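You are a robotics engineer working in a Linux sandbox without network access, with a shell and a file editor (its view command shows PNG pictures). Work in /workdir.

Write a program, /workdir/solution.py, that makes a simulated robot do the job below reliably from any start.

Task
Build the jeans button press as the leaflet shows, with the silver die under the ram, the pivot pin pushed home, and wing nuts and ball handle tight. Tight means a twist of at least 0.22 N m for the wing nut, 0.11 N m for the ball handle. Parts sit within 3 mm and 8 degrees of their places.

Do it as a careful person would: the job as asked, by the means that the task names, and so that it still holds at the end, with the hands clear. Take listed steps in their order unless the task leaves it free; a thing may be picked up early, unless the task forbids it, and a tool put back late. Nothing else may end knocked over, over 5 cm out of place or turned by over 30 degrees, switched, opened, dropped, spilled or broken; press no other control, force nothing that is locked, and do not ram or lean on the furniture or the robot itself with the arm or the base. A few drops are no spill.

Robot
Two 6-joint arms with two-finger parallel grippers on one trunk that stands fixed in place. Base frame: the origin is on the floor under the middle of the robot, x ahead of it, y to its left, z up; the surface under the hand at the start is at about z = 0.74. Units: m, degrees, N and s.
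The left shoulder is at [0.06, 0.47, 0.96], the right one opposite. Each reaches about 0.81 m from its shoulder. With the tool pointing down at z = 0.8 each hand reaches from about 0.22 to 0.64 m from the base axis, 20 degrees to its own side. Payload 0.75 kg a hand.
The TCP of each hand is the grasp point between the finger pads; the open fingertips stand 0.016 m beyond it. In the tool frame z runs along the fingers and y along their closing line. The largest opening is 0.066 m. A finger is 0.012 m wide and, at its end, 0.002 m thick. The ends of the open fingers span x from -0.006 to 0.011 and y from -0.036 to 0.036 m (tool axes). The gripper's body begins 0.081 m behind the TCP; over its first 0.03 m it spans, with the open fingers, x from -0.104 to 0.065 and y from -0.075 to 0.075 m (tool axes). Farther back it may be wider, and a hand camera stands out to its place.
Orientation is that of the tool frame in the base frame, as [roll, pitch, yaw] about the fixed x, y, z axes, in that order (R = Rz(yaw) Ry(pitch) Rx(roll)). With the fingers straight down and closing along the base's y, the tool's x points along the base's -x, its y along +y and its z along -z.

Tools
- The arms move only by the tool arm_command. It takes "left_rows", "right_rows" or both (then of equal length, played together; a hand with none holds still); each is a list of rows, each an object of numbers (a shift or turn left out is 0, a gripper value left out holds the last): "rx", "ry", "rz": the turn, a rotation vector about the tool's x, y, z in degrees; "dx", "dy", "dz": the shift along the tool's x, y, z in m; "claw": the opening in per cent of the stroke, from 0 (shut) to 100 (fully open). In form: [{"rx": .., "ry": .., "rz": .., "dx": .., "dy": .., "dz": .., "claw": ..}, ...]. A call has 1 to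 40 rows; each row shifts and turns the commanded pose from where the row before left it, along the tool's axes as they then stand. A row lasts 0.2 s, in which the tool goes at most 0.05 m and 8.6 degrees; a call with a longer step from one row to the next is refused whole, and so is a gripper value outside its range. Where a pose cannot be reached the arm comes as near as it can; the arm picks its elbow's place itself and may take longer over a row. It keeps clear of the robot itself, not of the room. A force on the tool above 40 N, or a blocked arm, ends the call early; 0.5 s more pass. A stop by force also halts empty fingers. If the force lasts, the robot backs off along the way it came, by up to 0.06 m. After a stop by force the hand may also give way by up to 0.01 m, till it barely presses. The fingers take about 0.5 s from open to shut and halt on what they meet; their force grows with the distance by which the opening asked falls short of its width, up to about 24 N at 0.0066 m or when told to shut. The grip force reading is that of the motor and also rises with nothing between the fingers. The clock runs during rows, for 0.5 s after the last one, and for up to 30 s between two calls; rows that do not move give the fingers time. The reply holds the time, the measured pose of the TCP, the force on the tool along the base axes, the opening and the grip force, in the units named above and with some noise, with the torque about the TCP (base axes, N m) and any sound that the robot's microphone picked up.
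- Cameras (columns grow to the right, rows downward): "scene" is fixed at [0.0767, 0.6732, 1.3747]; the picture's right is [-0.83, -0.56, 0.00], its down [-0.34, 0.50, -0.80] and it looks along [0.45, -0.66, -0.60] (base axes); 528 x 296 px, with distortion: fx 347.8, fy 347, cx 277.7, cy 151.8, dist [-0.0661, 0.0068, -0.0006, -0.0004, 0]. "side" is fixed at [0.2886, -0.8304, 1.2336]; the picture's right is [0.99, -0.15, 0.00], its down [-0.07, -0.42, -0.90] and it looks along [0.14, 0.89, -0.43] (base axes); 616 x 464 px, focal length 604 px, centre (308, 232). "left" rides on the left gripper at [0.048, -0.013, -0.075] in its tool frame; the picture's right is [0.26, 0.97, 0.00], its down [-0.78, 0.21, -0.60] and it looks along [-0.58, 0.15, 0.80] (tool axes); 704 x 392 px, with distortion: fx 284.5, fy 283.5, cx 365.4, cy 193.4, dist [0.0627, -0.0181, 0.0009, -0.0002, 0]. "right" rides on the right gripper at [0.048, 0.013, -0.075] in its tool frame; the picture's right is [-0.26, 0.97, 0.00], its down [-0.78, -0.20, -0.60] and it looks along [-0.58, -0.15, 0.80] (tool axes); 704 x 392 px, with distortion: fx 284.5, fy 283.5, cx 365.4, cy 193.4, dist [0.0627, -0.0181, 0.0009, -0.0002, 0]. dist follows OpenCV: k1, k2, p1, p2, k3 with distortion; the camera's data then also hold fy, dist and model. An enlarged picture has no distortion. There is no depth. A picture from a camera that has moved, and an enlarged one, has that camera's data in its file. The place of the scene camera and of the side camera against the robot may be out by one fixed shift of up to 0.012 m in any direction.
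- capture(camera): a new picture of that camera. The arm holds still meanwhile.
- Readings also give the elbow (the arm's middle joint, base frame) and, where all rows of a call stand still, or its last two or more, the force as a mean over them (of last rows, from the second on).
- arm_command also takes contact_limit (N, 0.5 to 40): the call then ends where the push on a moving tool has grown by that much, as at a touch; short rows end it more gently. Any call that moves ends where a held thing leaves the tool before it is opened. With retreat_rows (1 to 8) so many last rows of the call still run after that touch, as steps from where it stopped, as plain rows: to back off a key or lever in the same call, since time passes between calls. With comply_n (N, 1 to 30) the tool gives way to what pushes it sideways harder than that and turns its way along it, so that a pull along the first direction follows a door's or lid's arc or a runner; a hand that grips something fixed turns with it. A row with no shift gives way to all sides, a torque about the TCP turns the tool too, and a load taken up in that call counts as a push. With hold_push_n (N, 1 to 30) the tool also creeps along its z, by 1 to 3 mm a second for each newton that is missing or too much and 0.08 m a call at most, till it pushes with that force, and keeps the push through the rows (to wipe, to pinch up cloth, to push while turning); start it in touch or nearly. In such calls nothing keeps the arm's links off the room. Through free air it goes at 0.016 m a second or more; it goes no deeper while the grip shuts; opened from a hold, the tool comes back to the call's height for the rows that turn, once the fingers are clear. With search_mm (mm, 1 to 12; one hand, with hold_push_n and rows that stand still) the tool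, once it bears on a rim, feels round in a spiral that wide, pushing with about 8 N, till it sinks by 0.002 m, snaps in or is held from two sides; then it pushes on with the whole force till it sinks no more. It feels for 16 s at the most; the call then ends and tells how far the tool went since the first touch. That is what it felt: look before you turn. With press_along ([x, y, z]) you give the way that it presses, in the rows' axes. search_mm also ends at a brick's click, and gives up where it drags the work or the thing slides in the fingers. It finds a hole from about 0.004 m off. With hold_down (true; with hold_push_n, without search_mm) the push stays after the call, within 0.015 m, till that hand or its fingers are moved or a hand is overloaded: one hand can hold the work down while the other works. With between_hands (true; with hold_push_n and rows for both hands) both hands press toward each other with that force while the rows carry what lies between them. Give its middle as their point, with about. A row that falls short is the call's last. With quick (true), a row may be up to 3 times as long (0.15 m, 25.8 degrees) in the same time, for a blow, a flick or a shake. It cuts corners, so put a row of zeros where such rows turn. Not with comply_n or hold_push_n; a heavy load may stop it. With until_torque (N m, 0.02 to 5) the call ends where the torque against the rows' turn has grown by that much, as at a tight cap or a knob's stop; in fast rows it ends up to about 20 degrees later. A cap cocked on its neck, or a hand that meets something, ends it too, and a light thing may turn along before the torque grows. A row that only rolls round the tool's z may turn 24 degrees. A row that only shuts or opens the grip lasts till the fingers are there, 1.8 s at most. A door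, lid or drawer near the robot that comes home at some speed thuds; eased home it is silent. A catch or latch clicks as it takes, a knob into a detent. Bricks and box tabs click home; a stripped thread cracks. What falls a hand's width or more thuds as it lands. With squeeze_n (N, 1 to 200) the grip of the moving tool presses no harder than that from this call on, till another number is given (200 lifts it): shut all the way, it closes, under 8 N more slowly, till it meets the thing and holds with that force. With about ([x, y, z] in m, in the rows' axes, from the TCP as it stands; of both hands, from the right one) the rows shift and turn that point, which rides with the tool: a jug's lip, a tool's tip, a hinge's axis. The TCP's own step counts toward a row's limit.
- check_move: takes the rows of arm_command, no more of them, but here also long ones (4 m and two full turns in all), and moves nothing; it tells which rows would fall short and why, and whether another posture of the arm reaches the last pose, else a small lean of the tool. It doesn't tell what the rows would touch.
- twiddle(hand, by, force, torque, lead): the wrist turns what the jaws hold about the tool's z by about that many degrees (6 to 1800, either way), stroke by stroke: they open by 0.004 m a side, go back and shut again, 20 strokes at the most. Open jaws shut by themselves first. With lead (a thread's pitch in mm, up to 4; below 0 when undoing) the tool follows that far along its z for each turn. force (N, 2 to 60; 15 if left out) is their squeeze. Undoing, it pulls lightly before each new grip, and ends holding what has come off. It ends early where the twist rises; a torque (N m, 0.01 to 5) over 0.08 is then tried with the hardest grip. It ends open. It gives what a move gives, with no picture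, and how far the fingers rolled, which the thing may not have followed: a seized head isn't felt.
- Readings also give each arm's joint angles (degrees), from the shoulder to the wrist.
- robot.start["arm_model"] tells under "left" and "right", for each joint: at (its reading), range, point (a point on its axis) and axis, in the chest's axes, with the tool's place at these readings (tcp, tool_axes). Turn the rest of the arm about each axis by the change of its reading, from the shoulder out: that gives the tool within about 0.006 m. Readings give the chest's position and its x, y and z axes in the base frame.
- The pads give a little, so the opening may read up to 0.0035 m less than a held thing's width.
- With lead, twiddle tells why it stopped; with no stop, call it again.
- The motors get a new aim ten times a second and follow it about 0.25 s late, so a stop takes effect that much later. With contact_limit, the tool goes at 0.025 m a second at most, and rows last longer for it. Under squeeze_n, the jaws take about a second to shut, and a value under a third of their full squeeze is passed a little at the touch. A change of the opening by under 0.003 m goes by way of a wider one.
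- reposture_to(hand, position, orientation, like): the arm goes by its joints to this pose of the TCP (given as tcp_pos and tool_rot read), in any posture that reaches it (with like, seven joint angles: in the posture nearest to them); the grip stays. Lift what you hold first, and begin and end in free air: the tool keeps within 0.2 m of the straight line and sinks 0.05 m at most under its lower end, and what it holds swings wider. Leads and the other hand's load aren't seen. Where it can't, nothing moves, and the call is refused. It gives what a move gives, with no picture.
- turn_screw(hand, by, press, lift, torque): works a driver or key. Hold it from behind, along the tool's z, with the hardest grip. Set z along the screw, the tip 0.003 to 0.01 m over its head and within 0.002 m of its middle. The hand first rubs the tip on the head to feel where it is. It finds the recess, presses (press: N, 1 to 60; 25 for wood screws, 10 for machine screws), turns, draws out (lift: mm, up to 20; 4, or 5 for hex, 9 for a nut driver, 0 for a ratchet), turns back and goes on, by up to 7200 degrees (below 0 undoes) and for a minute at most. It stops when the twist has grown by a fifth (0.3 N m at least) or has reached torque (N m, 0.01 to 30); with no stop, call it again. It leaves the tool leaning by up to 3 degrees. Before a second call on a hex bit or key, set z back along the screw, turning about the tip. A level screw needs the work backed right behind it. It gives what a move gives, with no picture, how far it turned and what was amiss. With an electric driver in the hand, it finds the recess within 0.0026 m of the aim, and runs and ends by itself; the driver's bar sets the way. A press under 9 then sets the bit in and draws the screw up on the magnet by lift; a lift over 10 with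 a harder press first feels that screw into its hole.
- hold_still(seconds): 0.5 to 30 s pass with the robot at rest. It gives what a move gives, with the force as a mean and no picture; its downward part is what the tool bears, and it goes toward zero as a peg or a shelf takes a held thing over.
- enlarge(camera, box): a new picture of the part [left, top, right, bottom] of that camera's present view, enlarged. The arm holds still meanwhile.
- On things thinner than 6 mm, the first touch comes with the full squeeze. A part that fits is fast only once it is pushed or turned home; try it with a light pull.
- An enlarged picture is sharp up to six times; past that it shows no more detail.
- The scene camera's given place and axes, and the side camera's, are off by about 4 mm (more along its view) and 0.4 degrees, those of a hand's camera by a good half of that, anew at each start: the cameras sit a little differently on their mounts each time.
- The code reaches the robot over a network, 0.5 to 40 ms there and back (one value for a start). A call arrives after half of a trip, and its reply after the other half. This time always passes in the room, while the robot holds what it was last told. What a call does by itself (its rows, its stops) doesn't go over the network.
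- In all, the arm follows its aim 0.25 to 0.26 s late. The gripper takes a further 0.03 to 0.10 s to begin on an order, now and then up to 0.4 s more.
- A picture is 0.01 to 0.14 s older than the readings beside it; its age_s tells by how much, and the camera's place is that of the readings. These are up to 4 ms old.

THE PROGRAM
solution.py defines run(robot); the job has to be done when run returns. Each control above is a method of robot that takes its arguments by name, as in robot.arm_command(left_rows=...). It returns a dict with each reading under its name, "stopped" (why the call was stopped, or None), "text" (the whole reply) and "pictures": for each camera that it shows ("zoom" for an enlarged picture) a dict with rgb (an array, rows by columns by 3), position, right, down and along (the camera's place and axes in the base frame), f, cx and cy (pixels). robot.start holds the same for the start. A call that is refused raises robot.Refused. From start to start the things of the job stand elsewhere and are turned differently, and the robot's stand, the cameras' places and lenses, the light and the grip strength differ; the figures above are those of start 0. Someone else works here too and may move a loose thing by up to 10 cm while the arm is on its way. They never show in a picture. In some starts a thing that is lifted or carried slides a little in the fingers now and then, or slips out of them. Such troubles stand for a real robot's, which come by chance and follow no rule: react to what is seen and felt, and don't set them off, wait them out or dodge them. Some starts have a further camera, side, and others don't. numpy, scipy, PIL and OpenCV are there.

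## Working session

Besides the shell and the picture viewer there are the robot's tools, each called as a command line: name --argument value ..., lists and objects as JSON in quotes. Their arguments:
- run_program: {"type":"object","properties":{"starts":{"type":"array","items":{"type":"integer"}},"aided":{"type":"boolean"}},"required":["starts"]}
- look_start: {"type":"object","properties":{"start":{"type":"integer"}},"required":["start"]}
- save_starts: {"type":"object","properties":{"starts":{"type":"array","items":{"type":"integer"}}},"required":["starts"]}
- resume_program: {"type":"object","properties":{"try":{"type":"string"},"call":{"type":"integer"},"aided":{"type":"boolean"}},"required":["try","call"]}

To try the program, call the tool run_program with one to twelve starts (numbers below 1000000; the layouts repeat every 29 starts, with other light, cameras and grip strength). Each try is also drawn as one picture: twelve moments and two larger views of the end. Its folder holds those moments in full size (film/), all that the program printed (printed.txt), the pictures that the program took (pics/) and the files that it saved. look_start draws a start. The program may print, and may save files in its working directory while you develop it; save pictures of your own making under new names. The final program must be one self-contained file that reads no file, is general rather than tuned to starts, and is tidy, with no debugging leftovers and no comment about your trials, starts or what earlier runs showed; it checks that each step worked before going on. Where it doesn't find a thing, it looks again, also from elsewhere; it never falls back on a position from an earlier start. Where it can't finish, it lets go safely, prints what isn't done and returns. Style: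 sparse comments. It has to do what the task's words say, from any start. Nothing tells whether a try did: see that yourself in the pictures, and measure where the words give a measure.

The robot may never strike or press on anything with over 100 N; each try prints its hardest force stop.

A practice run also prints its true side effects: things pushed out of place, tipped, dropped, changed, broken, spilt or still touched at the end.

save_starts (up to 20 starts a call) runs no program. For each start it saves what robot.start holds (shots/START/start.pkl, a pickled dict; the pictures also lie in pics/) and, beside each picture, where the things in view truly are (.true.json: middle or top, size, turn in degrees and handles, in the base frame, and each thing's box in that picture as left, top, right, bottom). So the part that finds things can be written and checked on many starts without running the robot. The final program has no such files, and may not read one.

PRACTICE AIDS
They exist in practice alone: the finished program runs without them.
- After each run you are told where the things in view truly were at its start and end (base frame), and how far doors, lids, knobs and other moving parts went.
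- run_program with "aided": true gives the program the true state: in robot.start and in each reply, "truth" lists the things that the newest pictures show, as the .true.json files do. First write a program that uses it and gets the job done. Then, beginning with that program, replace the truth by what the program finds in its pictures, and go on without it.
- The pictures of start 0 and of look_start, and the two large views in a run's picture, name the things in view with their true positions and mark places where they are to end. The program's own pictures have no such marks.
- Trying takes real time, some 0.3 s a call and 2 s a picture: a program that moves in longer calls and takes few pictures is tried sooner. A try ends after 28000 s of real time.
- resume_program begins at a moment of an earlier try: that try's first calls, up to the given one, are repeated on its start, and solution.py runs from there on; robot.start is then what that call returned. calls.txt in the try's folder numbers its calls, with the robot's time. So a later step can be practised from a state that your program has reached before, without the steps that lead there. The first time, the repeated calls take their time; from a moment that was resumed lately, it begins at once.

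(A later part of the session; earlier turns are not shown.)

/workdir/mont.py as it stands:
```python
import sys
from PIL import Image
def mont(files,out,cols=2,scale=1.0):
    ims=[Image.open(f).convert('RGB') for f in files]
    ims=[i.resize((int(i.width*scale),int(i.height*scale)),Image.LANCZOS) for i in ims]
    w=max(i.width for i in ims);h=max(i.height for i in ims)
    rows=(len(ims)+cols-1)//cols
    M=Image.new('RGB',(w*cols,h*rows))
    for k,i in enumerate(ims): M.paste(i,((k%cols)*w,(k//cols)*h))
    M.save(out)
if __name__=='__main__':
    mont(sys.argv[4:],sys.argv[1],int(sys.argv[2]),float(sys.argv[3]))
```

run_program --starts '[0,29,58]'

```text
start 0: the program ran to its end; ended at 240 s after 162 calls; force stops 0; side effects: none; picture: runs/004_start0/film.png
truly, at the start (base frame, m): press frame middle [0.456, -0.292, 0.831], turned 91.0 degrees; washer middle [0.322, 0.075, 0.755], turned -90.0 degrees; washer middle [0.322, 0.025, 0.755], turned -90.0 degrees; button die middle [0.568, 0.231, 0.759], turned 135.0 degrees; rivet die middle [0.408, 0.153, 0.759], turned 6.0 degrees; eyelet die middle [0.286, -0.073, 0.759], turned -98.0 degrees; return spring middle [0.535, 0.317, 0.759], turned 120.0 degrees; press ram middle [0.35, 0.357, 0.783], turned 77.0 degrees; press lever middle [0.614, -0.109, 0.756], turned -105.0 degrees; pivot pin middle [0.378, -0.21, 0.754], turned -90.0 degrees; wing nut middle [0.329, 0.139, 0.755], turned 107.0 degrees; wing nut middle [0.581, 0.037, 0.755], turned 42.0 degrees; ball handle middle [0.613, -0.348, 0.763], turned 122.0 degrees; press base middle [0.479, -0.02, 0.765], turned -90.0 degrees; grey project board middle [0.482, -0.02, 0.758], turned -90.0 degrees
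truly, at the end (base frame, m): press frame middle [0.456, -0.292, 0.831], turned 91.0 degrees; washer middle [0.322, 0.075, 0.755], turned -90.0 degrees; washer middle [0.322, 0.025, 0.755], turned -90.0 degrees; button die middle [0.568, 0.231, 0.759], turned 135.0 degrees; rivet die middle [0.408, 0.153, 0.759], turned 6.0 degrees; eyelet die middle [0.286, -0.073, 0.759], turned -98.0 degrees; return spring middle [0.535, 0.317, 0.759], turned 120.0 degrees; press ram middle [0.35, 0.357, 0.783], turned 77.0 degrees; press lever middle [0.614, -0.109, 0.756], turned -105.0 degrees; pivot pin middle [0.378, -0.21, 0.754], turned -90.0 degrees; wing nut middle [0.329, 0.139, 0.755], turned 107.0 degrees; wing nut middle [0.581, 0.037, 0.755], turned 42.0 degrees; ball handle middle [0.613, -0.348, 0.763], turned 122.0 degrees
0.1342  0.9963] err mm [-2.8  0.8  1.1] deg [-0.1  0.3  0.1] F [-4.8, -3.5, -1.9] w 0.066  138.8
122 right cmd [ 0.3976 -0.107   0.97  ] err mm [  2.9   0.  -14.6] deg [-1.   0.6  0.1] F [5.0, 5.3, -0.2] w 0.066  143.6
124 right cmd [ 0.5137 -0.1418  0.9992] err mm [ -1.6   0.8 -20. ] deg [-1.5  2.  -0.3] F [0.0, -0.9, -2.4] w 0.066  149.9
126 right cmd [ 0.4716 -0.1699  1.0125] err mm [  3.    0.4 -13.1] deg [-0.8  0.9  0.1] F [4.5, 4.1, 0.4] w 0.066  155.3
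128 right cmd [ 0.3375 -0.1811  0.9998] err mm [ 3.5  1.7 -7.7] deg [-0.9  0.5 -0.1] F [3.0, 1.9, 0.7] w 0.066  157.2
130 right cmd [ 0.5014 -0.2403  0.9921] err mm [-1.2  0.2  1.6] deg [ 0.3 -0.4 -0.1] F [-4.7, -2.5, -1.4] w 0.066  160.7
132 right cmd [ 0.4396 -0.1673  1.0084] err mm [  1.3   0.6 -11.1] deg [-1.2  1.   0.1] F [5.0, 3.6, -0.1] w 0.066  165.0
134 right cmd [ 0.3591 -0.1319  0.9725] err mm [  0.2  -1.  -10.2] deg [-1.2  0.6 -0.4] F [3.1, 3.8, -0.4] w 0.066  166.7
136 right cmd [ 0.4277 -0.1336  1.0106] err mm [-3.8 -0.1  0.9] deg [-0.2 -0.6  0.4] F [-3.5, -3.9, -1.9] w 0.066  169.5
138 right cmd [ 0.4609 -0.0028  0.9854] err mm [-1.2 -4.   1.4] deg [-1.  -0.1  0. ] F [-3.7, -3.6, -0.8] w 0.066  172.6
140 right cmd [ 0.4348 -0.1234  0.9891] err mm [ -1.2   0.5 -17.1] deg [-1.4  1.1  0.1] F [0.6, 1.1, -2.2] w 0.066  179.1
142 right cmd [ 0.5319 -0.171   0.9745] err mm [-1.1  0.4  2.5] deg [-0.2 -0.3  0.5] F [-7.3, -4.2, -3.0] w 0.066  186.1
145 right cmd [ 0.4294 -0.1769  0.9965] err mm [ 0.7  1.6 -6.7] deg [-0.8  0.6 -0.2] F [2.4, 3.1, 1.4] w 0.066  196.4
148 right cmd [ 0.5207 -0.1172  0.996 ] err mm [-3.2 -1.   1.7] deg [-0.1 -0.4  0.5] F [-5.4, -2.5, -2.0] w 0.066  206.9
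150 right cmd [ 0.501  -0.1598  0.9853] err mm [-0.1 -0.2  2.3] deg [ 0.2 -0.5 -0.6] F [-4.4, -4.8, -1.8] w 0.066  212.7
152 right cmd [ 0.3642 -0.0642  0.9702] err mm [  1.2  -2.2 -12.4] deg [-1.5  0.7 -0.4] F [3.0, 3.5, 0.4] w 0.066  216.0
154 right cmd [ 0.4441 -0.2104  0.97  ] err mm [-2.5  0.4  0.6] deg [0.1 0.1 0.2] F [-3.0, -1.8, -1.4] w 0.066  223.0
156 right cmd [ 0.4665 -0.2391  0.9965] err mm [ 0.1  1.5 -8.8] deg [-0.5  1.  -0.2] F [3.3, 3.1, 0.4] w 0.066  231.6
158 right cmd [ 0.4609 -0.0853  1.0186] err mm [ 1.3 -2.2  4.4] deg [-0.1 -0.5  0.1] F [-4.8, -4.0, -2.7] w 0.066  234.9
160 right cmd [ 0.4435 -0.18    0.9805] err mm [ 1.1  1.7 -6.5] deg [-0.4  0.4 -0.3] F [4.8, 3.9, 0.7] w 0.066  236.4
162 right cmd [ 0.25 -0.5   1.1 ] err mm [ 0.9  0.  -0.7] deg [ 0.6 -0.5  0.5] F [2.1, -0.5, 0.8] w 0.066  240.0

start 29: the program ran to its end; ended at 227 s after 160 calls; force stops 0; side effects: none; picture: runs/004_start29/film.png
truly, at the start (base frame, m): press frame middle [0.456, -0.292, 0.831], turned 91.0 degrees; washer middle [0.322, 0.075, 0.755], turned -90.0 degrees; washer middle [0.322, 0.025, 0.755], turned -90.0 degrees; button die middle [0.568, 0.231, 0.759], turned 135.0 degrees; rivet die middle [0.408, 0.153, 0.759], turned 6.0 degrees; eyelet die middle [0.286, -0.073, 0.759], turned -98.0 degrees; return spring middle [0.535, 0.317, 0.759], turned 121.0 degrees; press ram middle [0.349, 0.358, 0.783], turned 77.0 degrees; press lever middle [0.614, -0.109, 0.756], turned -105.0 degrees; pivot pin middle [0.378, -0.21, 0.754], turned -90.0 degrees; wing nut middle [0.329, 0.139, 0.755], turned 107.0 degrees; wing nut middle [0.581, 0.037, 0.755], turned 42.0 degrees; ball handle middle [0.613, -0.348, 0.763], turned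 122.0 degrees; press base middle [0.479, -0.02, 0.765], turned -90.0 degrees; grey project board middle [0.482, -0.02, 0.758], turned -90.0 degrees
truly, at the end (base frame, m): press frame middle [0.456, -0.292, 0.831], turned 91.0 degrees; washer middle [0.322, 0.075, 0.755], turned -90.0 degrees; washer middle [0.322, 0.025, 0.755], turned -90.0 degrees; button die middle [0.568, 0.231, 0.759], turned 135.0 degrees; rivet die middle [0.408, 0.153, 0.759], turned 6.0 degrees; eyelet die middle [0.286, -0.073, 0.759], turned -98.0 degrees; return spring middle [0.535, 0.317, 0.759], turned 121.0 degrees; press ram middle [0.349, 0.358, 0.783], turned 77.0 degrees; press lever middle [0.614, -0.109, 0.756], turned -105.0 degrees; pivot pin middle [0.378, -0.21, 0.754], turned -90.0 degrees; wing nut middle [0.329, 0.139, 0.755], turned 107.0 degrees; wing nut middle [0.581, 0.037, 0.755], turned 42.0 degrees; ball handle middle [0.613, -0.348, 0.763], turned 122.0 degrees
8.4
120 right cmd [ 0.3302 -0.17    1.0135] err mm [ 2.7  1.7 -7.4] deg [-0.6  0.4 -0.4] F [3.2, 2.5, 0.9] w 0.066  160.3
122 right cmd [ 0.39  -0.18   1.017] err mm [ 0.1  0.4 -6.6] deg [-0.7  0.8 -0.2] F [2.6, 2.3, 0.0] w 0.066  163.9
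124 right cmd [ 0.4249 -0.0375  0.9788] err mm [ 0.8 -2.1  0.5] deg [-0.1 -0.2 -0.3] F [-3.5, -2.2, -0.8] w 0.066  167.1
126 right cmd [ 0.3499 -0.1133  0.993 ] err mm [ 2.4  2.1 -7.6] deg [-0.7  0.2  0.1] F [2.8, 3.0, -0.1] w 0.066  168.7
128 right cmd [ 0.3503 -0.2292  0.9884] err mm [-1.4  0.8 -4.6] deg [-0.4  0.5  0.4] F [2.1, 2.4, 0.5] w 0.066  173.5
130 right cmd [ 0.4149 -0.2133  0.9866] err mm [-3.3 -1.4  1.1] deg [ 0.6 -0.2  0.2] F [-4.0, -1.9, -1.6] w 0.066  175.2
132 right cmd [ 0.3462 -0.1589  0.9979] err mm [ 1.8  0.9 -4.9] deg [-0.9  0.7  0. ] F [2.7, 2.7, 0.7] w 0.066  177.4
134 right cmd [ 0.4291 -0.2329  0.97  ] err mm [-2.4 -1.3  4.1] deg [ 0.2 -0.3 -0. ] F [-3.7, -3.4, -0.7] w 0.066  179.6
136 right cmd [ 0.3706 -0.1411  0.97  ] err mm [ 1.1 -3.2  1.8] deg [ 0.2 -0.4  0.2] F [-3.2, -3.6, -0.7] w 0.066  182.8
138 right cmd [ 0.3563 -0.1746  0.97  ] err mm [ 0.7  0.5 -7.2] deg [-0.6  0.8  0.2] F [2.9, 3.2, 0.1] w 0.066  184.2
140 right cmd [ 0.4742 -0.1983  1.0171] err mm [-2.2 -0.9  3.2] deg [ 0.4 -0.2 -0.3] F [-4.4, -2.5, -2.6] w 0.066  191.6
142 right cmd [0.4466 0.0531 0.9602] err mm [ 0.2 -2.9  2.2] deg [-0.3 -0.3  0.1] F [-1.7, -3.8, 0.4] w 0.066  197.4
144 right cmd [ 0.412 -0.221  0.97 ] err mm [-0.9  0.9 -5.6] deg [-0.3  1.  -0.1] F [3.2, 2.8, -0.1] w 0.066  199.8
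146 right cmd [ 0.3207 -0.1413  0.97  ] err mm [ 1.2 -1.6 -5.1] deg [-0.6  0.5  0.2] F [2.2, 2.8, 0.0] w 0.066  203.6
148 right cmd [ 0.3094 -0.2144  1.0022] err mm [ 0.6 -1.2 -7.8] deg [-0.8  0.7 -0.4] F [0.0, 0.8, -2.1] w 0.066  209.4
150 right cmd [ 0.4244 -0.1245  0.9839] err mm [-0.8 -6.3  2. ] deg [-0.3  0.2 -0.3] F [-3.0, -3.8, -0.2] w 0.066  211.1
152 right cmd [ 0.3921 -0.038   1.0085] err mm [-1.3 -3.   3.2] deg [-0.3 -0.1  0.2] F [-2.5, -2.1, -0.5] w 0.066  214.7
154 right cmd [ 0.3983 -0.0718  0.97  ] err mm [ 2.6 -1.6 -9.4] deg [-1.2  0.7 -0.1] F [2.9, 3.7, 0.4] w 0.066  216.7
156 right cmd [ 0.4232 -0.221   1.0117] err mm [ -1.   -1.6 -11.9] deg [-0.9  1.4  0.4] F [1.2, 0.3, -2.4] w 0.066  221.9
158 right cmd [ 0.4477 -0.1033  0.973 ] err mm [-2.6 -2.9  1. ] deg [-0.1  0.1 -0.2] F [-3.1, -2.9, 0.1] w 0.066  223.5
160 right cmd [ 0.25 -0.5   1.1 ] err mm [ 3.5  0.  -0.5] deg [ 0.8 -0.3  0.3] F [2.4, -1.2, 1.8] w 0.066  226.8

start 58: the program ran to its end; ended at 251 s after 160 calls; force stops 0; side effects: none; picture: runs/004_start58/film.png
truly, at the start (base frame, m): press frame middle [0.456, -0.292, 0.831], turned 91.0 degrees; washer middle [0.322, 0.075, 0.755], turned -90.0 degrees; washer middle [0.322, 0.025, 0.755], turned -90.0 degrees; button die middle [0.568, 0.231, 0.759], turned 135.0 degrees; rivet die middle [0.408, 0.153, 0.759], turned 6.0 degrees; eyelet die middle [0.286, -0.073, 0.759], turned -98.0 degrees; return spring middle [0.535, 0.317, 0.759], turned 120.0 degrees; press ram middle [0.35, 0.357, 0.783], turned 77.0 degrees; press lever middle [0.614, -0.109, 0.756], turned -105.0 degrees; pivot pin middle [0.378, -0.21, 0.754], turned -90.0 degrees; wing nut middle [0.329, 0.139, 0.755], turned 107.0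 degrees; wing nut middle [0.581, 0.037, 0.755], turned 42.0 degrees; ball handle middle [0.613, -0.348, 0.763], turned 122.0 degrees; press base middle [0.479, -0.02, 0.765], turned -90.0 degrees; grey project board middle [0.482, -0.02, 0.758], turned -90.0 degrees
truly, at the end (base frame, m): press frame middle [0.456, -0.292, 0.831], turned 91.0 degrees; washer middle [0.322, 0.075, 0.755], turned -90.0 degrees; washer middle [0.322, 0.025, 0.755], turned -90.0 degrees; button die middle [0.568, 0.231, 0.759], turned 135.0 degrees; rivet die middle [0.408, 0.153, 0.759], turned 6.0 degrees; eyelet die middle [0.286, -0.073, 0.759], turned -98.0 degrees; return spring middle [0.535, 0.317, 0.759], turned 120.0 degrees; press ram middle [0.35, 0.357, 0.783], turned 77.0 degrees; press lever middle [0.614, -0.109, 0.756], turned -105.0 degrees; pivot pin middle [0.378, -0.21, 0.754], turned -90.0 degrees; wing nut middle [0.329, 0.139, 0.755], turned 107.0 degrees; wing nut middle [0.581, 0.037, 0.755], turned 42.0 degrees; ball handle middle [0.613, -0.348, 0.763], turned 122.0 degrees
3 ] err mm [  1.8  -0.2 -10.4] deg [-1.  1. -0.] F [3.9, 3.3, 0.0] w 0.0661  164.5
122 right cmd [ 0.3552 -0.101   0.9894] err mm [  0.4  -0.7 -12.5] deg [-1.4  0.9 -0.5] F [-0.4, -0.9, -2.4] w 0.0661  170.7
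124 right cmd [ 0.3658 -0.2479  1.0041] err mm [ 1.5  3.4 -6.3] deg [-0.3  0.2  0.4] F [4.0, 1.7, 0.2] w 0.0661  175.9
126 right cmd [ 0.4521 -0.1511  1.0067] err mm [-1.7 -3.4  1.2] deg [-0.1  0.2  0.1] F [-3.6, -3.9, -1.5] w 0.0661  180.3
128 right cmd [ 0.3603 -0.1192  0.9712] err mm [-0.3 -1.8 -6.8] deg [-1.   0.5  0.1] F [4.4, 3.4, 0.5] w 0.0661  182.0
130 right cmd [ 0.3496 -0.1792  1.0159] err mm [-0.4  1.1 -4. ] deg [-0.7  0.4  0.2] F [1.9, 1.3, -1.3] w 0.0661  188.2
132 right cmd [ 0.4699 -0.1104  1.0104] err mm [-2.1  1.   0.9] deg [ 0.1 -0.1  0.5] F [-3.3, -3.5, -2.0] w 0.0661  190.8
134 right cmd [ 0.3725 -0.1194  1.0178] err mm [ 2.1 -0.7 -8.1] deg [-0.9  0.6 -0.3] F [2.2, 3.0, 0.1] w 0.0661  194.4
136 right cmd [ 0.498  -0.1022  0.9811] err mm [-1.9  1.3  2.7] deg [ 0.2 -0.2  0.4] F [-5.4, -4.6, -1.8] w 0.0661  200.4
138 right cmd [ 0.5286 -0.0911  1.0046] err mm [  0.1   2.1 -17.4] deg [-1.4  1.4  0.4] F [5.1, 3.9, 1.1] w 0.0661  203.6
140 right cmd [ 0.4091 -0.1605  0.97  ] err mm [  0.9   0.5 -10.9] deg [-0.6  0.7 -0.3] F [2.8, 2.4, -0.9] w 0.0661  211.0
142 right cmd [ 0.3221 -0.0036  0.989 ] err mm [  1.5   1.3 -14.4] deg [-1.6  0.4  0.1] F [4.2, 5.6, 0.2] w 0.0661  217.6
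144 right cmd [ 0.4388 -0.1197  1.0078] err mm [-3.4  1.   2.9] deg [ 0.1 -0.2 -0.1] F [-5.0, -4.1, -2.8] w 0.0661  226.1
146 right cmd [ 0.3809 -0.0727  0.9772] err mm [  1.1   0.9 -10.6] deg [-1.4  0.5 -0.2] F [3.0, 3.4, 0.0] w 0.0661  229.8
148 right cmd [ 0.3774 -0.0621  0.975 ] err mm [-1.5 -0.9  1.9] deg [-0.  -0.4  0.1] F [-2.6, -4.5, -2.3] w 0.0661  234.4
150 right cmd [ 0.3578 -0.1102  0.97  ] err mm [-1.8  2.1 -9.1] deg [-1.   0.4  0.1] F [2.6, 3.3, -0.4] w 0.0661  237.4
152 right cmd [ 0.3677 -0.0999  0.9875] err mm [-2.8  0.6  2.1] deg [ 0.1 -0.2 -0.2] F [-2.5, -2.9, -1.5] w 0.0661  241.8
154 right cmd [ 0.3816 -0.1812  0.9895] err mm [ 0.2  2.1 -6.8] deg [-0.8  1.   0.3] F [3.2, 2.8, 0.9] w 0.0661  243.8
156 right cmd [ 0.4349 -0.2303  1.0085] err mm [-2.8  0.4  1.7] deg [ 0.4 -0.1 -0.4] F [-4.0, -1.6, -1.3] w 0.0661  245.1
158 right cmd [ 0.3254 -0.1614  1.0187] err mm [ 0.5  1.6 -7.4] deg [-1.   0.4 -0.1] F [2.5, 2.3, 1.5] w 0.0661  247.7
160 right cmd [ 0.25 -0.5   1.1 ] err mm [ 1.7  2.6 -1.5] deg [ 0.7 -0.4 -0.2] F [3.0, -0.1, 1.7] w 0.0661  250.5
```

```bash
cd /workdir; ls -la --time-style=full-iso runs/004_start*/ | cut -c30-120; head -64 runs/004_start0/printed.txt | cut -c1-130 | sed 's/left cmd//; s/w 0.066//'
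```

```text
096 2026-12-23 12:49:38.719791901 +0000 .
096 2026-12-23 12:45:32.099802976 +0000 ..
486 1970-01-01 00:00:00.000000000 +0000 calls.txt
096 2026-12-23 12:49:38.695791902 +0000 film
454 1970-01-01 00:00:00.000000000 +0000 film.png
411 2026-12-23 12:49:25.195886952 +0000 log.pkl
096 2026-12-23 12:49:22.174361060 +0000 pics
554 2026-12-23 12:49:25.191792509 +0000 printed.txt
042 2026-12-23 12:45:32.106346410 +0000 solution.py



096 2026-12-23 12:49:31.043792246 +0000 .
096 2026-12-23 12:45:32.099802976 +0000 ..
443 1970-01-01 00:00:00.000000000 +0000 calls.txt
096 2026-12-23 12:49:31.023792247 +0000 film
951 1970-01-01 00:00:00.000000000 +0000 film.png
312 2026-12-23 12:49:17.742777921 +0000 log.pkl
096 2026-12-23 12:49:14.879148225 +0000 pics
557 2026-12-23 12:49:17.736749635 +0000 printed.txt
042 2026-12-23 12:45:30.208309946 +0000 solution.py



096 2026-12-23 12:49:40.243791833 +0000 .
096 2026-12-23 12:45:32.099802976 +0000 ..
447 1970-01-01 00:00:00.000000000 +0000 calls.txt
096 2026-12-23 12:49:40.215791834 +0000 film
428 1970-01-01 00:00:00.000000000 +0000 film.png
599 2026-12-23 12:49:26.694381039 +0000 log.pkl
096 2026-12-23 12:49:24.378587208 +0000 pics
785 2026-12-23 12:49:26.689813157 +0000 printed.txt
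042 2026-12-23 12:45:30.298994372 +0000 solution.py
1 right cmd [ 0.25 -0.5   1.1 ] err mm [ 3.5 -0.4 -0.6] deg [ 0.6 -0.4  0.2] F [1.7, 0.0, 2.6]   2.4
2  [0.4  0.15 0.98] err mm [-1.8 -2.4 -9.8] deg [0.6 1.1 0.2] F [4.1, -3.8, -0.4]   4.1
3  [0.401 0.15  0.98 ] err mm [-2.3 -0.9 -9.7] deg [0.5 1.  0.1] F [1.7, -2.6, -0.2]   4.8
4  [0.402 0.15  0.98 ] err mm [-1.9  0.3 -9.4] deg [0.5 0.9 0. ] F [0.3, -0.3, -0.9]   5.5
5  [0.403 0.15  0.98 ] err mm [-2.4  0.6 -9.2] deg [0.5 0.9 0. ] F [-1.4, 1.5, -1.5]   6.2
6  [0.404 0.15  0.98 ] err mm [-2.5  0.3 -7.4] deg [0.3 0.8 0. ] F [-1.5, 1.3, -2.1]   6.9
7  [0.405 0.15  0.98 ] err mm [-2.5  0.6 -6.8] deg [0.3 0.7 0. ] F [-1.8, 1.4, -2.6]   7.6
8  [0.406 0.15  0.98 ] err mm [-3.1  0.7 -6.3] deg [0.3 0.7 0. ] F [-1.8, 1.8, -0.8]   8.3
9  [0.405 0.15  0.98 ] err mm [-1.9  0.5 -6.1] deg [0.2 0.6 0. ] F [-1.2, 1.1, -1.6]   9.0
10  [0.404 0.15  0.98 ] err mm [-0.9  0.4 -5.9] deg [0.2 0.6 0. ] F [1.0, -0.9, 1.0]   9.7
11  [0.403 0.15  0.98 ] err mm [ 0.2  0.4 -5.8] deg [0.2 0.6 0. ] F [-1.0, -0.1, -0.1]   10.4
12  [0.402 0.15  0.98 ] err mm [ 1.1  0.4 -5.7] deg [0.2 0.6 0. ] F [2.9, -2.2, 1.1]   11.1
13  [0.401 0.15  0.98 ] err mm [ 1.8  0.2 -5.7] deg [0.2 0.6 0. ] F [3.6, -2.4, 1.0]   11.8
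14  [0.4  0.15 0.98] err mm [ 1.7  0.6 -6.8] deg [0.3 0.7 0. ] F [2.9, -2.1, -0.1]   12.5
15  [0.399 0.15  0.98 ] err mm [ 1.6  0.  -7.5] deg [0.3 0.8 0. ] F [3.5, -2.2, 1.1]   13.2
16  [0.398 0.15  0.98 ] err mm [ 1.9  0.1 -8.3] deg [0.5 0.9 0. ] F [3.7, -4.0, 0.7]   13.9
17  [0.397 0.15  0.98 ] err mm [ 2.1  0.3 -8.8] deg [0.5 1.  0. ] F [4.0, -3.7, -0.1]   14.6
18  [0.396 0.15  0.98 ] err mm [ 0.8  0.4 -8. ] deg [ 0.4  1.  -0. ] F [3.7, -3.2, 0.9]   15.3
19  [0.397 0.15  0.98 ] err mm [-0.4  0.4 -8. ] deg [ 0.4  1.  -0. ] F [2.7, -2.4, 0.2]   16.0
20  [0.398 0.15  0.98 ] err mm [-1.4  0.4 -7.8] deg [ 0.4  1.  -0. ] F [0.5, -1.2, -0.8]   16.7
21  [0.399 0.15  0.98 ] err mm [-2.2  0.4 -7.6] deg [ 0.4  1.  -0. ] F [-0.4, 0.1, -1.5]   17.4
22  [0.4  0.15 0.98] err mm [-3.2  0.5 -7.4] deg [0.3 0.9 0.1] F [-1.4, 0.2, -1.4]   18.1
23  [0.4   0.151 0.98 ] err mm [-2.   0.5 -7.1] deg [0.4 0.9 0.1] F [-0.8, -0.2, -1.2]   18.8
24  [0.4   0.152 0.98 ] err mm [-1.5 -0.1 -6.9] deg [0.3 0.8 0.1] F [1.5, -1.1, -0.8]   19.5
25  [0.4   0.153 0.98 ] err mm [-1.  -0.7 -6.9] deg [0.3 0.8 0. ] F [2.0, -2.6, 0.5]   20.2
26  [0.4   0.154 0.98 ] err mm [ 0.4  0.1 -7. ] deg [0.3 0.8 0. ] F [3.2, -2.8, 0.6]   20.9
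27  [0.4   0.155 0.98 ] err mm [ 0.4 -0.8 -7. ] deg [0.3 0.8 0. ] F [2.6, -3.2, 1.1]   21.6
28  [0.4   0.156 0.98 ] err mm [ 0.3 -1.1 -7.6] deg [0.4 0.9 0. ] F [3.3, -4.4, 0.0]   22.3
29  [0.4   0.155 0.98 ] err mm [ 0.1  0.2 -7.9] deg [0.4 0.9 0. ] F [3.4, -4.0, 0.1]   23.0
30  [0.4   0.154 0.98 ] err mm [ 0.   1.2 -7.9] deg [0.4 0.9 0. ] F [2.1, -1.5, -0.3]   23.7
31  [0.4   0.153 0.98 ] err mm [-0.4  1.4 -7.6] deg [0.4 0.9 0. ] F [-0.6, 0.3, -2.3]   24.4
32  [0.4   0.152 0.98 ] err mm [-0.4  2.3 -7.4] deg [0.4 0.9 0. ] F [-0.7, -0.8, -1.9]   25.1
33  [0.4   0.151 0.98 ] err mm [-1.6  2.3 -7.5] deg [0.3 0.8 0. ] F [-0.6, -0.5, -1.0]   25.8
34  [0.4  0.15 0.98] err mm [-1.6  2.8 -6.7] deg [0.3 0.8 0. ] F [-1.3, 1.2, -2.0]   26.5
35  [0.4   0.149 0.98 ] err mm [-0.8  3.3 -5.3] deg [0.2 0.6 0. ] F [-1.0, 1.2, -2.7]   27.2
36  [0.4   0.148 0.98 ] err mm [-0.3  3.7 -4.5] deg [0.1 0.6 0. ] F [-2.0, 1.6, -2.0]   27.9
37  [0.4   0.147 0.98 ] err mm [-0.8  2.6 -2.1] deg [-0.2  0.4 -0. ] F [-1.9, 3.2, -1.0]   28.6
38  [0.4   0.146 0.98 ] err mm [-0.9  3.1 -1.7] deg [-0.2  0.4 -0. ] F [-2.8, 1.9, -0.9]   29.3
39  [0.4   0.147 0.98 ] err mm [-0.6  1.5 -1.3] deg [-0.2  0.3 -0. ] F [-0.9, 1.7, -0.3]   30.0
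40  [0.4   0.148 0.98 ] err mm [-0.5  0.4 -1.2] deg [-0.3  0.3 -0. ] F [-1.4, 1.7, -1.0]   30.7
41  [0.4   0.149 0.98 ] err mm [-0.5 -0.6 -1.1] deg [-0.3  0.3 -0. ] F [1.2, -1.0, 0.3]   31.4
42  [0.4  0.15 0.98] err mm [-0.6 -1.5 -1.5] deg [-0.2  0.3 -0. ] F [2.2, -2.9, 0.7]   32.1
43  [0.4   0.15  0.981] err mm [-0.6 -1.4 -2.5] deg [-0.2  0.3 -0. ] F [0.2, -0.4, 0.0]   32.9
44  [0.4   0.15  0.982] err mm [-0.6 -1.4 -3.6] deg [-0.2  0.3 -0. ] F [1.0, -2.1, 0.1]   33.5
45  [0.4   0.15  0.983] err mm [-0.9 -0.3 -4.3] deg [-0.1  0.5  0.1] F [-1.4, -1.7, -1.0]   34.2
46  [0.4   0.15  0.984] err mm [-1.2  0.1 -5.3] deg [-0.   0.6  0.1] F [0.1, 0.2, -1.6]   35.0
47  [0.4   0.15  0.985] err mm [-1.3  0.7 -6.2] deg [0.1 0.7 0.1] F [-2.2, 1.0, -2.1]   35.7
48  [0.4   0.15  0.986] err mm [-1.2  0.8 -6.8] deg [0.1 0.7 0.1] F [-1.4, 1.2, -0.7]   36.4
49  [0.4   0.15  0.985] err mm [-1.1  0.8 -5.3] deg [0.1 0.7 0.1] F [-1.6, 1.0, -1.0]   37.1
50  [0.4   0.15  0.984] err mm [-1.   0.7 -4.1] deg [0.1 0.7 0.1] F [-1.5, 0.0, -1.5]   37.8
51  [0.4   0.15  0.983] err mm [-0.9  0.7 -3. ] deg [0.1 0.6 0.1] F [0.1, 0.4, -0.3]   38.5
52  [0.4   0.15  0.982] err mm [-0.5  0.3 -1.8] deg [-0.1  0.5  0.1] F [0.9, -1.8, 1.0]   39.2
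53  [0.4   0.15  0.981] err mm [-0.3  0.1 -0.8] deg [-0.2  0.4  0.1] F [0.8, -1.4, 0.0]   39.9
54  [0.4  0.15 0.98] err mm [ 0.5 -0.4  0.4] deg [-0.3  0.3  0.1] F [2.3, -1.8, 0.8]   40.6
55  [0.4   0.15  0.979] err mm [-0.5  0.4 -1.6] deg [-0.2  0.4  0.1] F [2.3, -2.5, 1.6]   41.3
56  [0.4   0.15  0.978] err mm [-0.1  0.1 -0.6] deg [-0.3  0.3  0.1] F [2.0, -2.7, 1.7]   42.0
57  [0.4   0.15  0.977] err mm [ 0.3 -0.2  0.5] deg [-0.4  0.2  0.1] F [2.5, -2.7, 1.3]   42.7
58  [0.4   0.15  0.976] err mm [ 0.6 -0.5  1.4] deg [-0.4  0.1  0.1] F [2.2, -1.7, 0.8]   43.4
59  [0.4   0.15  0.977] err mm [ 0.1 -0.1 -0.3] deg [-0.4  0.2  0.1] F [0.9, -0.5, 0.9]   44.1
60  [0.4   0.15  0.978] err mm [ 0.   0.  -1.4] deg [-0.4  0.2  0.1] F [0.6, -0.5, -0.2]   44.8
61  [0.4   0.15  0.979] err mm [-0.1  0.  -2.5] deg [-0.4  0.2  0.1] F [1.6, -0.9, -0.1]   45.5
62  [0.4  0.15 0.98] err mm [-0.6  0.6 -3.6] deg [-0.2  0.4  0.1] F [0.5, 0.2, -0.2]   46.2
63  [0.5091 0.1474 0.8785] err mm [-3.5 -1.8  3.5] deg [-0.6  0.3 -0.5] F [-6.6, 4.3, -1.2]   49.1
65  [ 0.3543 -0.0766  0.97  ] err mm [  1.7  -0.1 -17.1] deg [1.6 0.7 0.2] F [2.9, -6.8, -0.2]   51.6
```

```bash
cd /workdir; P=runs/004_start29/pics; ls $P | grep -E "png" | tr '\n' ' '; python3 mont.py tmp/a.png 2 1.0 $(ls $P/*_left.png | sed -n '2p;5p;9p') $(ls runs/004_start58/pics/*_right.png | sed -n '2p;5p;9p')
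```

```text
000_left.png 000_right.png 000_scene.png 000_side.png 074_left.png 076_left.png 079_left.png 081_left.png 084_left.png 086_left.png 089_left.png 091_left.png 094_left.png 097_left.png 100_left.png 102_left.png 104_left.png 107_left.png 109_left.png 112_left.png 114_left.png 116_left.png 119_left.png 121_left.png 124_left.png 126_left.png 128_left.png 130_left.png 134_right.png 136_right.png 139_right.png 141_right.png 143_right.png 146_right.png 148_right.png 150_right.png 153_right.png 155_right.png 157_right.png 159_right.png 162_right.png 164_right.png 166_right.png 169_right.png 171_right.png 173_right.png 176_right.png 178_right.png 180_right.png 182_right.png 185_right.png 187_right.png 
```

View /workdir/tmp/a.png

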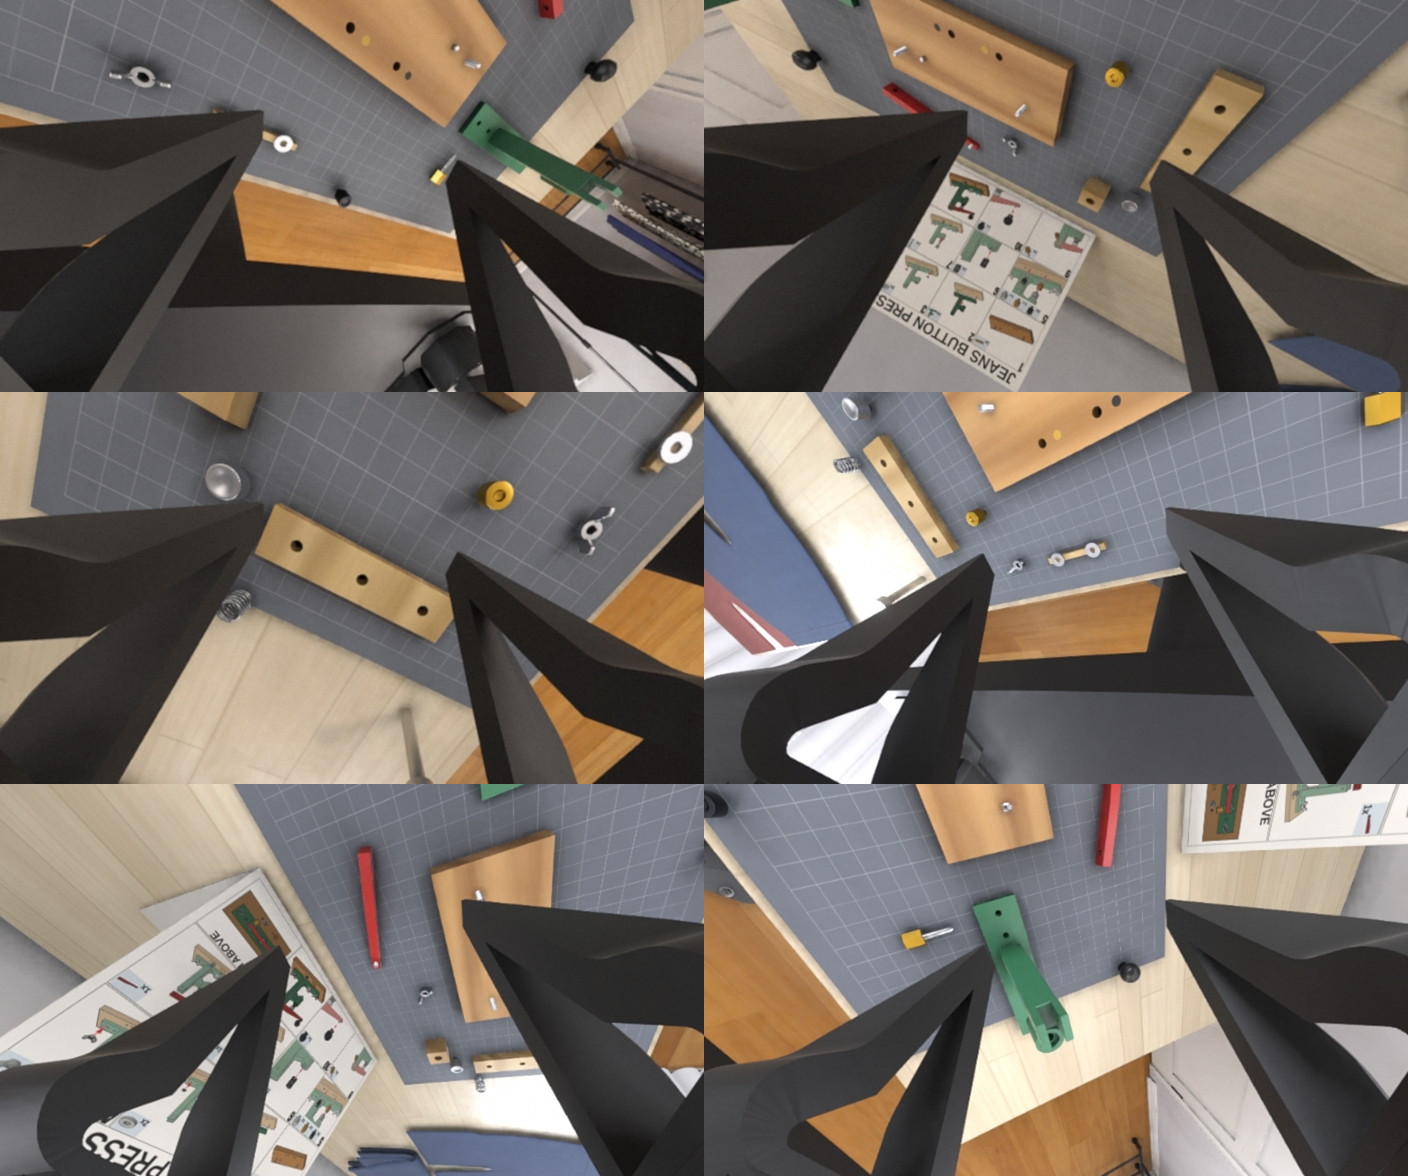

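```bash
cd /workdir; sed -n '1,3p;60,70p' runs/004_start29/calls.txt; grep -c . runs/004_start29/calls.txt;  sed -n '1,3p;60,66p' runs/004_start29/printed.txt | cut -c1-140; ls runs/004_start0/pics | grep png | tr '\n' ' '; cat runs/004_start29/pics/074_left.json
```

```text
1 2.6 s arm_command
2 4.3 s arm_command
3 5.1 s arm_command
60 46.9 s arm_command
61 47.6 s arm_command
62 48.4 s arm_command
63 52.3 s arm_command
64 52.4 s capture
65 54.9 s arm_command
66 54.9 s capture
67 59.1 s arm_command
68 59.1 s capture
69 61.3 s arm_command
70 61.3 s capture
160
1 right cmd [ 0.25 -0.5   1.1 ] err mm [ 1.6  1.4 -0.8] deg [ 0.8 -0.5 -0. ] F [2.5, -1.1, 1.8] w 0.066  2.6
2 left cmd [0.4  0.15 0.98] err mm [-2.2 -2.4  2.3] deg [-0.3 -0.   0.3] F [1.8, -1.1, 1.6] w 0.066  4.3
3 left cmd [0.401 0.15  0.98 ] err mm [-2.1 -1.1  2. ] deg [-0.3 -0.2  0.1] F [-0.2, -1.0, 1.1] w 0.066  5.1
60 left cmd [0.4   0.15  0.978] err mm [ 0.3 -1.3  1.4] deg [-0.3 -0.2  0.1] F [1.6, -1.7, 1.1] w 0.066  46.9
61 left cmd [0.4   0.15  0.979] err mm [ 0.  -1.   0.4] deg [-0.3 -0.2  0.1] F [0.5, -0.7, 0.6] w 0.066  47.6
62 left cmd [0.4  0.15 0.98] err mm [-0.5 -0.6 -0.7] deg [-0.1 -0.   0.1] F [-0.4, 0.9, -1.2] w 0.066  48.4
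63 left cmd [0.3881 0.0856 0.9506] err mm [ 1.3 -0.   7.8] deg [-0.6 -0.3  0.3] F [-0.7, -0.6, 0.6] w 0.066  52.3
65 left cmd [0.3946 0.1373 0.9523] err mm [ 0.5 -1.5 -9.9] deg [ 0.7  1.  -0.4] F [2.0, -1.9, -0.6] w 0.066  54.9
67 left cmd [ 0.3126 -0.0566  0.97  ] err mm [0.7 2.8 2.7] deg [ 0.  -0.3 -0. ] F [-3.6, 4.8, -0.4] w 0.066  59.1
69 left cmd [0.3299 0.1855 0.9687] err mm [ 0.3 -2.5 -4.7] deg [ 0.2  0.7 -0.1] F [2.9, -3.0, 0.1] w 0.066  61.3
000_left.png 000_right.png 000_scene.png 000_side.png 072_left.png 075_left.png 078_left.png 080_left.png 083_left.png 085_left.png 088_left.png 090_left.png 093_left.png 095_left.png 098_left.png 100_left.png 103_left.png 105_left.png 108_left.png 110_left.png 112_left.png 115_left.png 117_left.png 119_left.png 122_left.png 124_left.png 126_left.png 129_left.png 133_right.png 135_right.png 137_right.png 140_right.png 142_right.png 144_right.png 147_right.png 149_right.png 151_right.png 154_right.png 156_right.png 158_right.png 161_right.png 163_right.png 166_right.png 168_right.png 172_right.png 176_right.png 178_right.png 181_right.png 183_right.png 186_right.png 188_right.png 190_right.png {"position": [0.4141, 0.1391, 1.0258], "right": [0.497, -0.7623, 0.4146], "down": [-0.8058, -0.2283, 0.5463], "along": [-0.3218, -0.6056, -0.7278], "f": 284.5, "cx": 365.4, "cy": 193.4, "fy": 283.5, "dist": [0.0627, -0.0181, 0.0009, -0.0002, 0], "model": "radial", "age_s": 0.029}
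```

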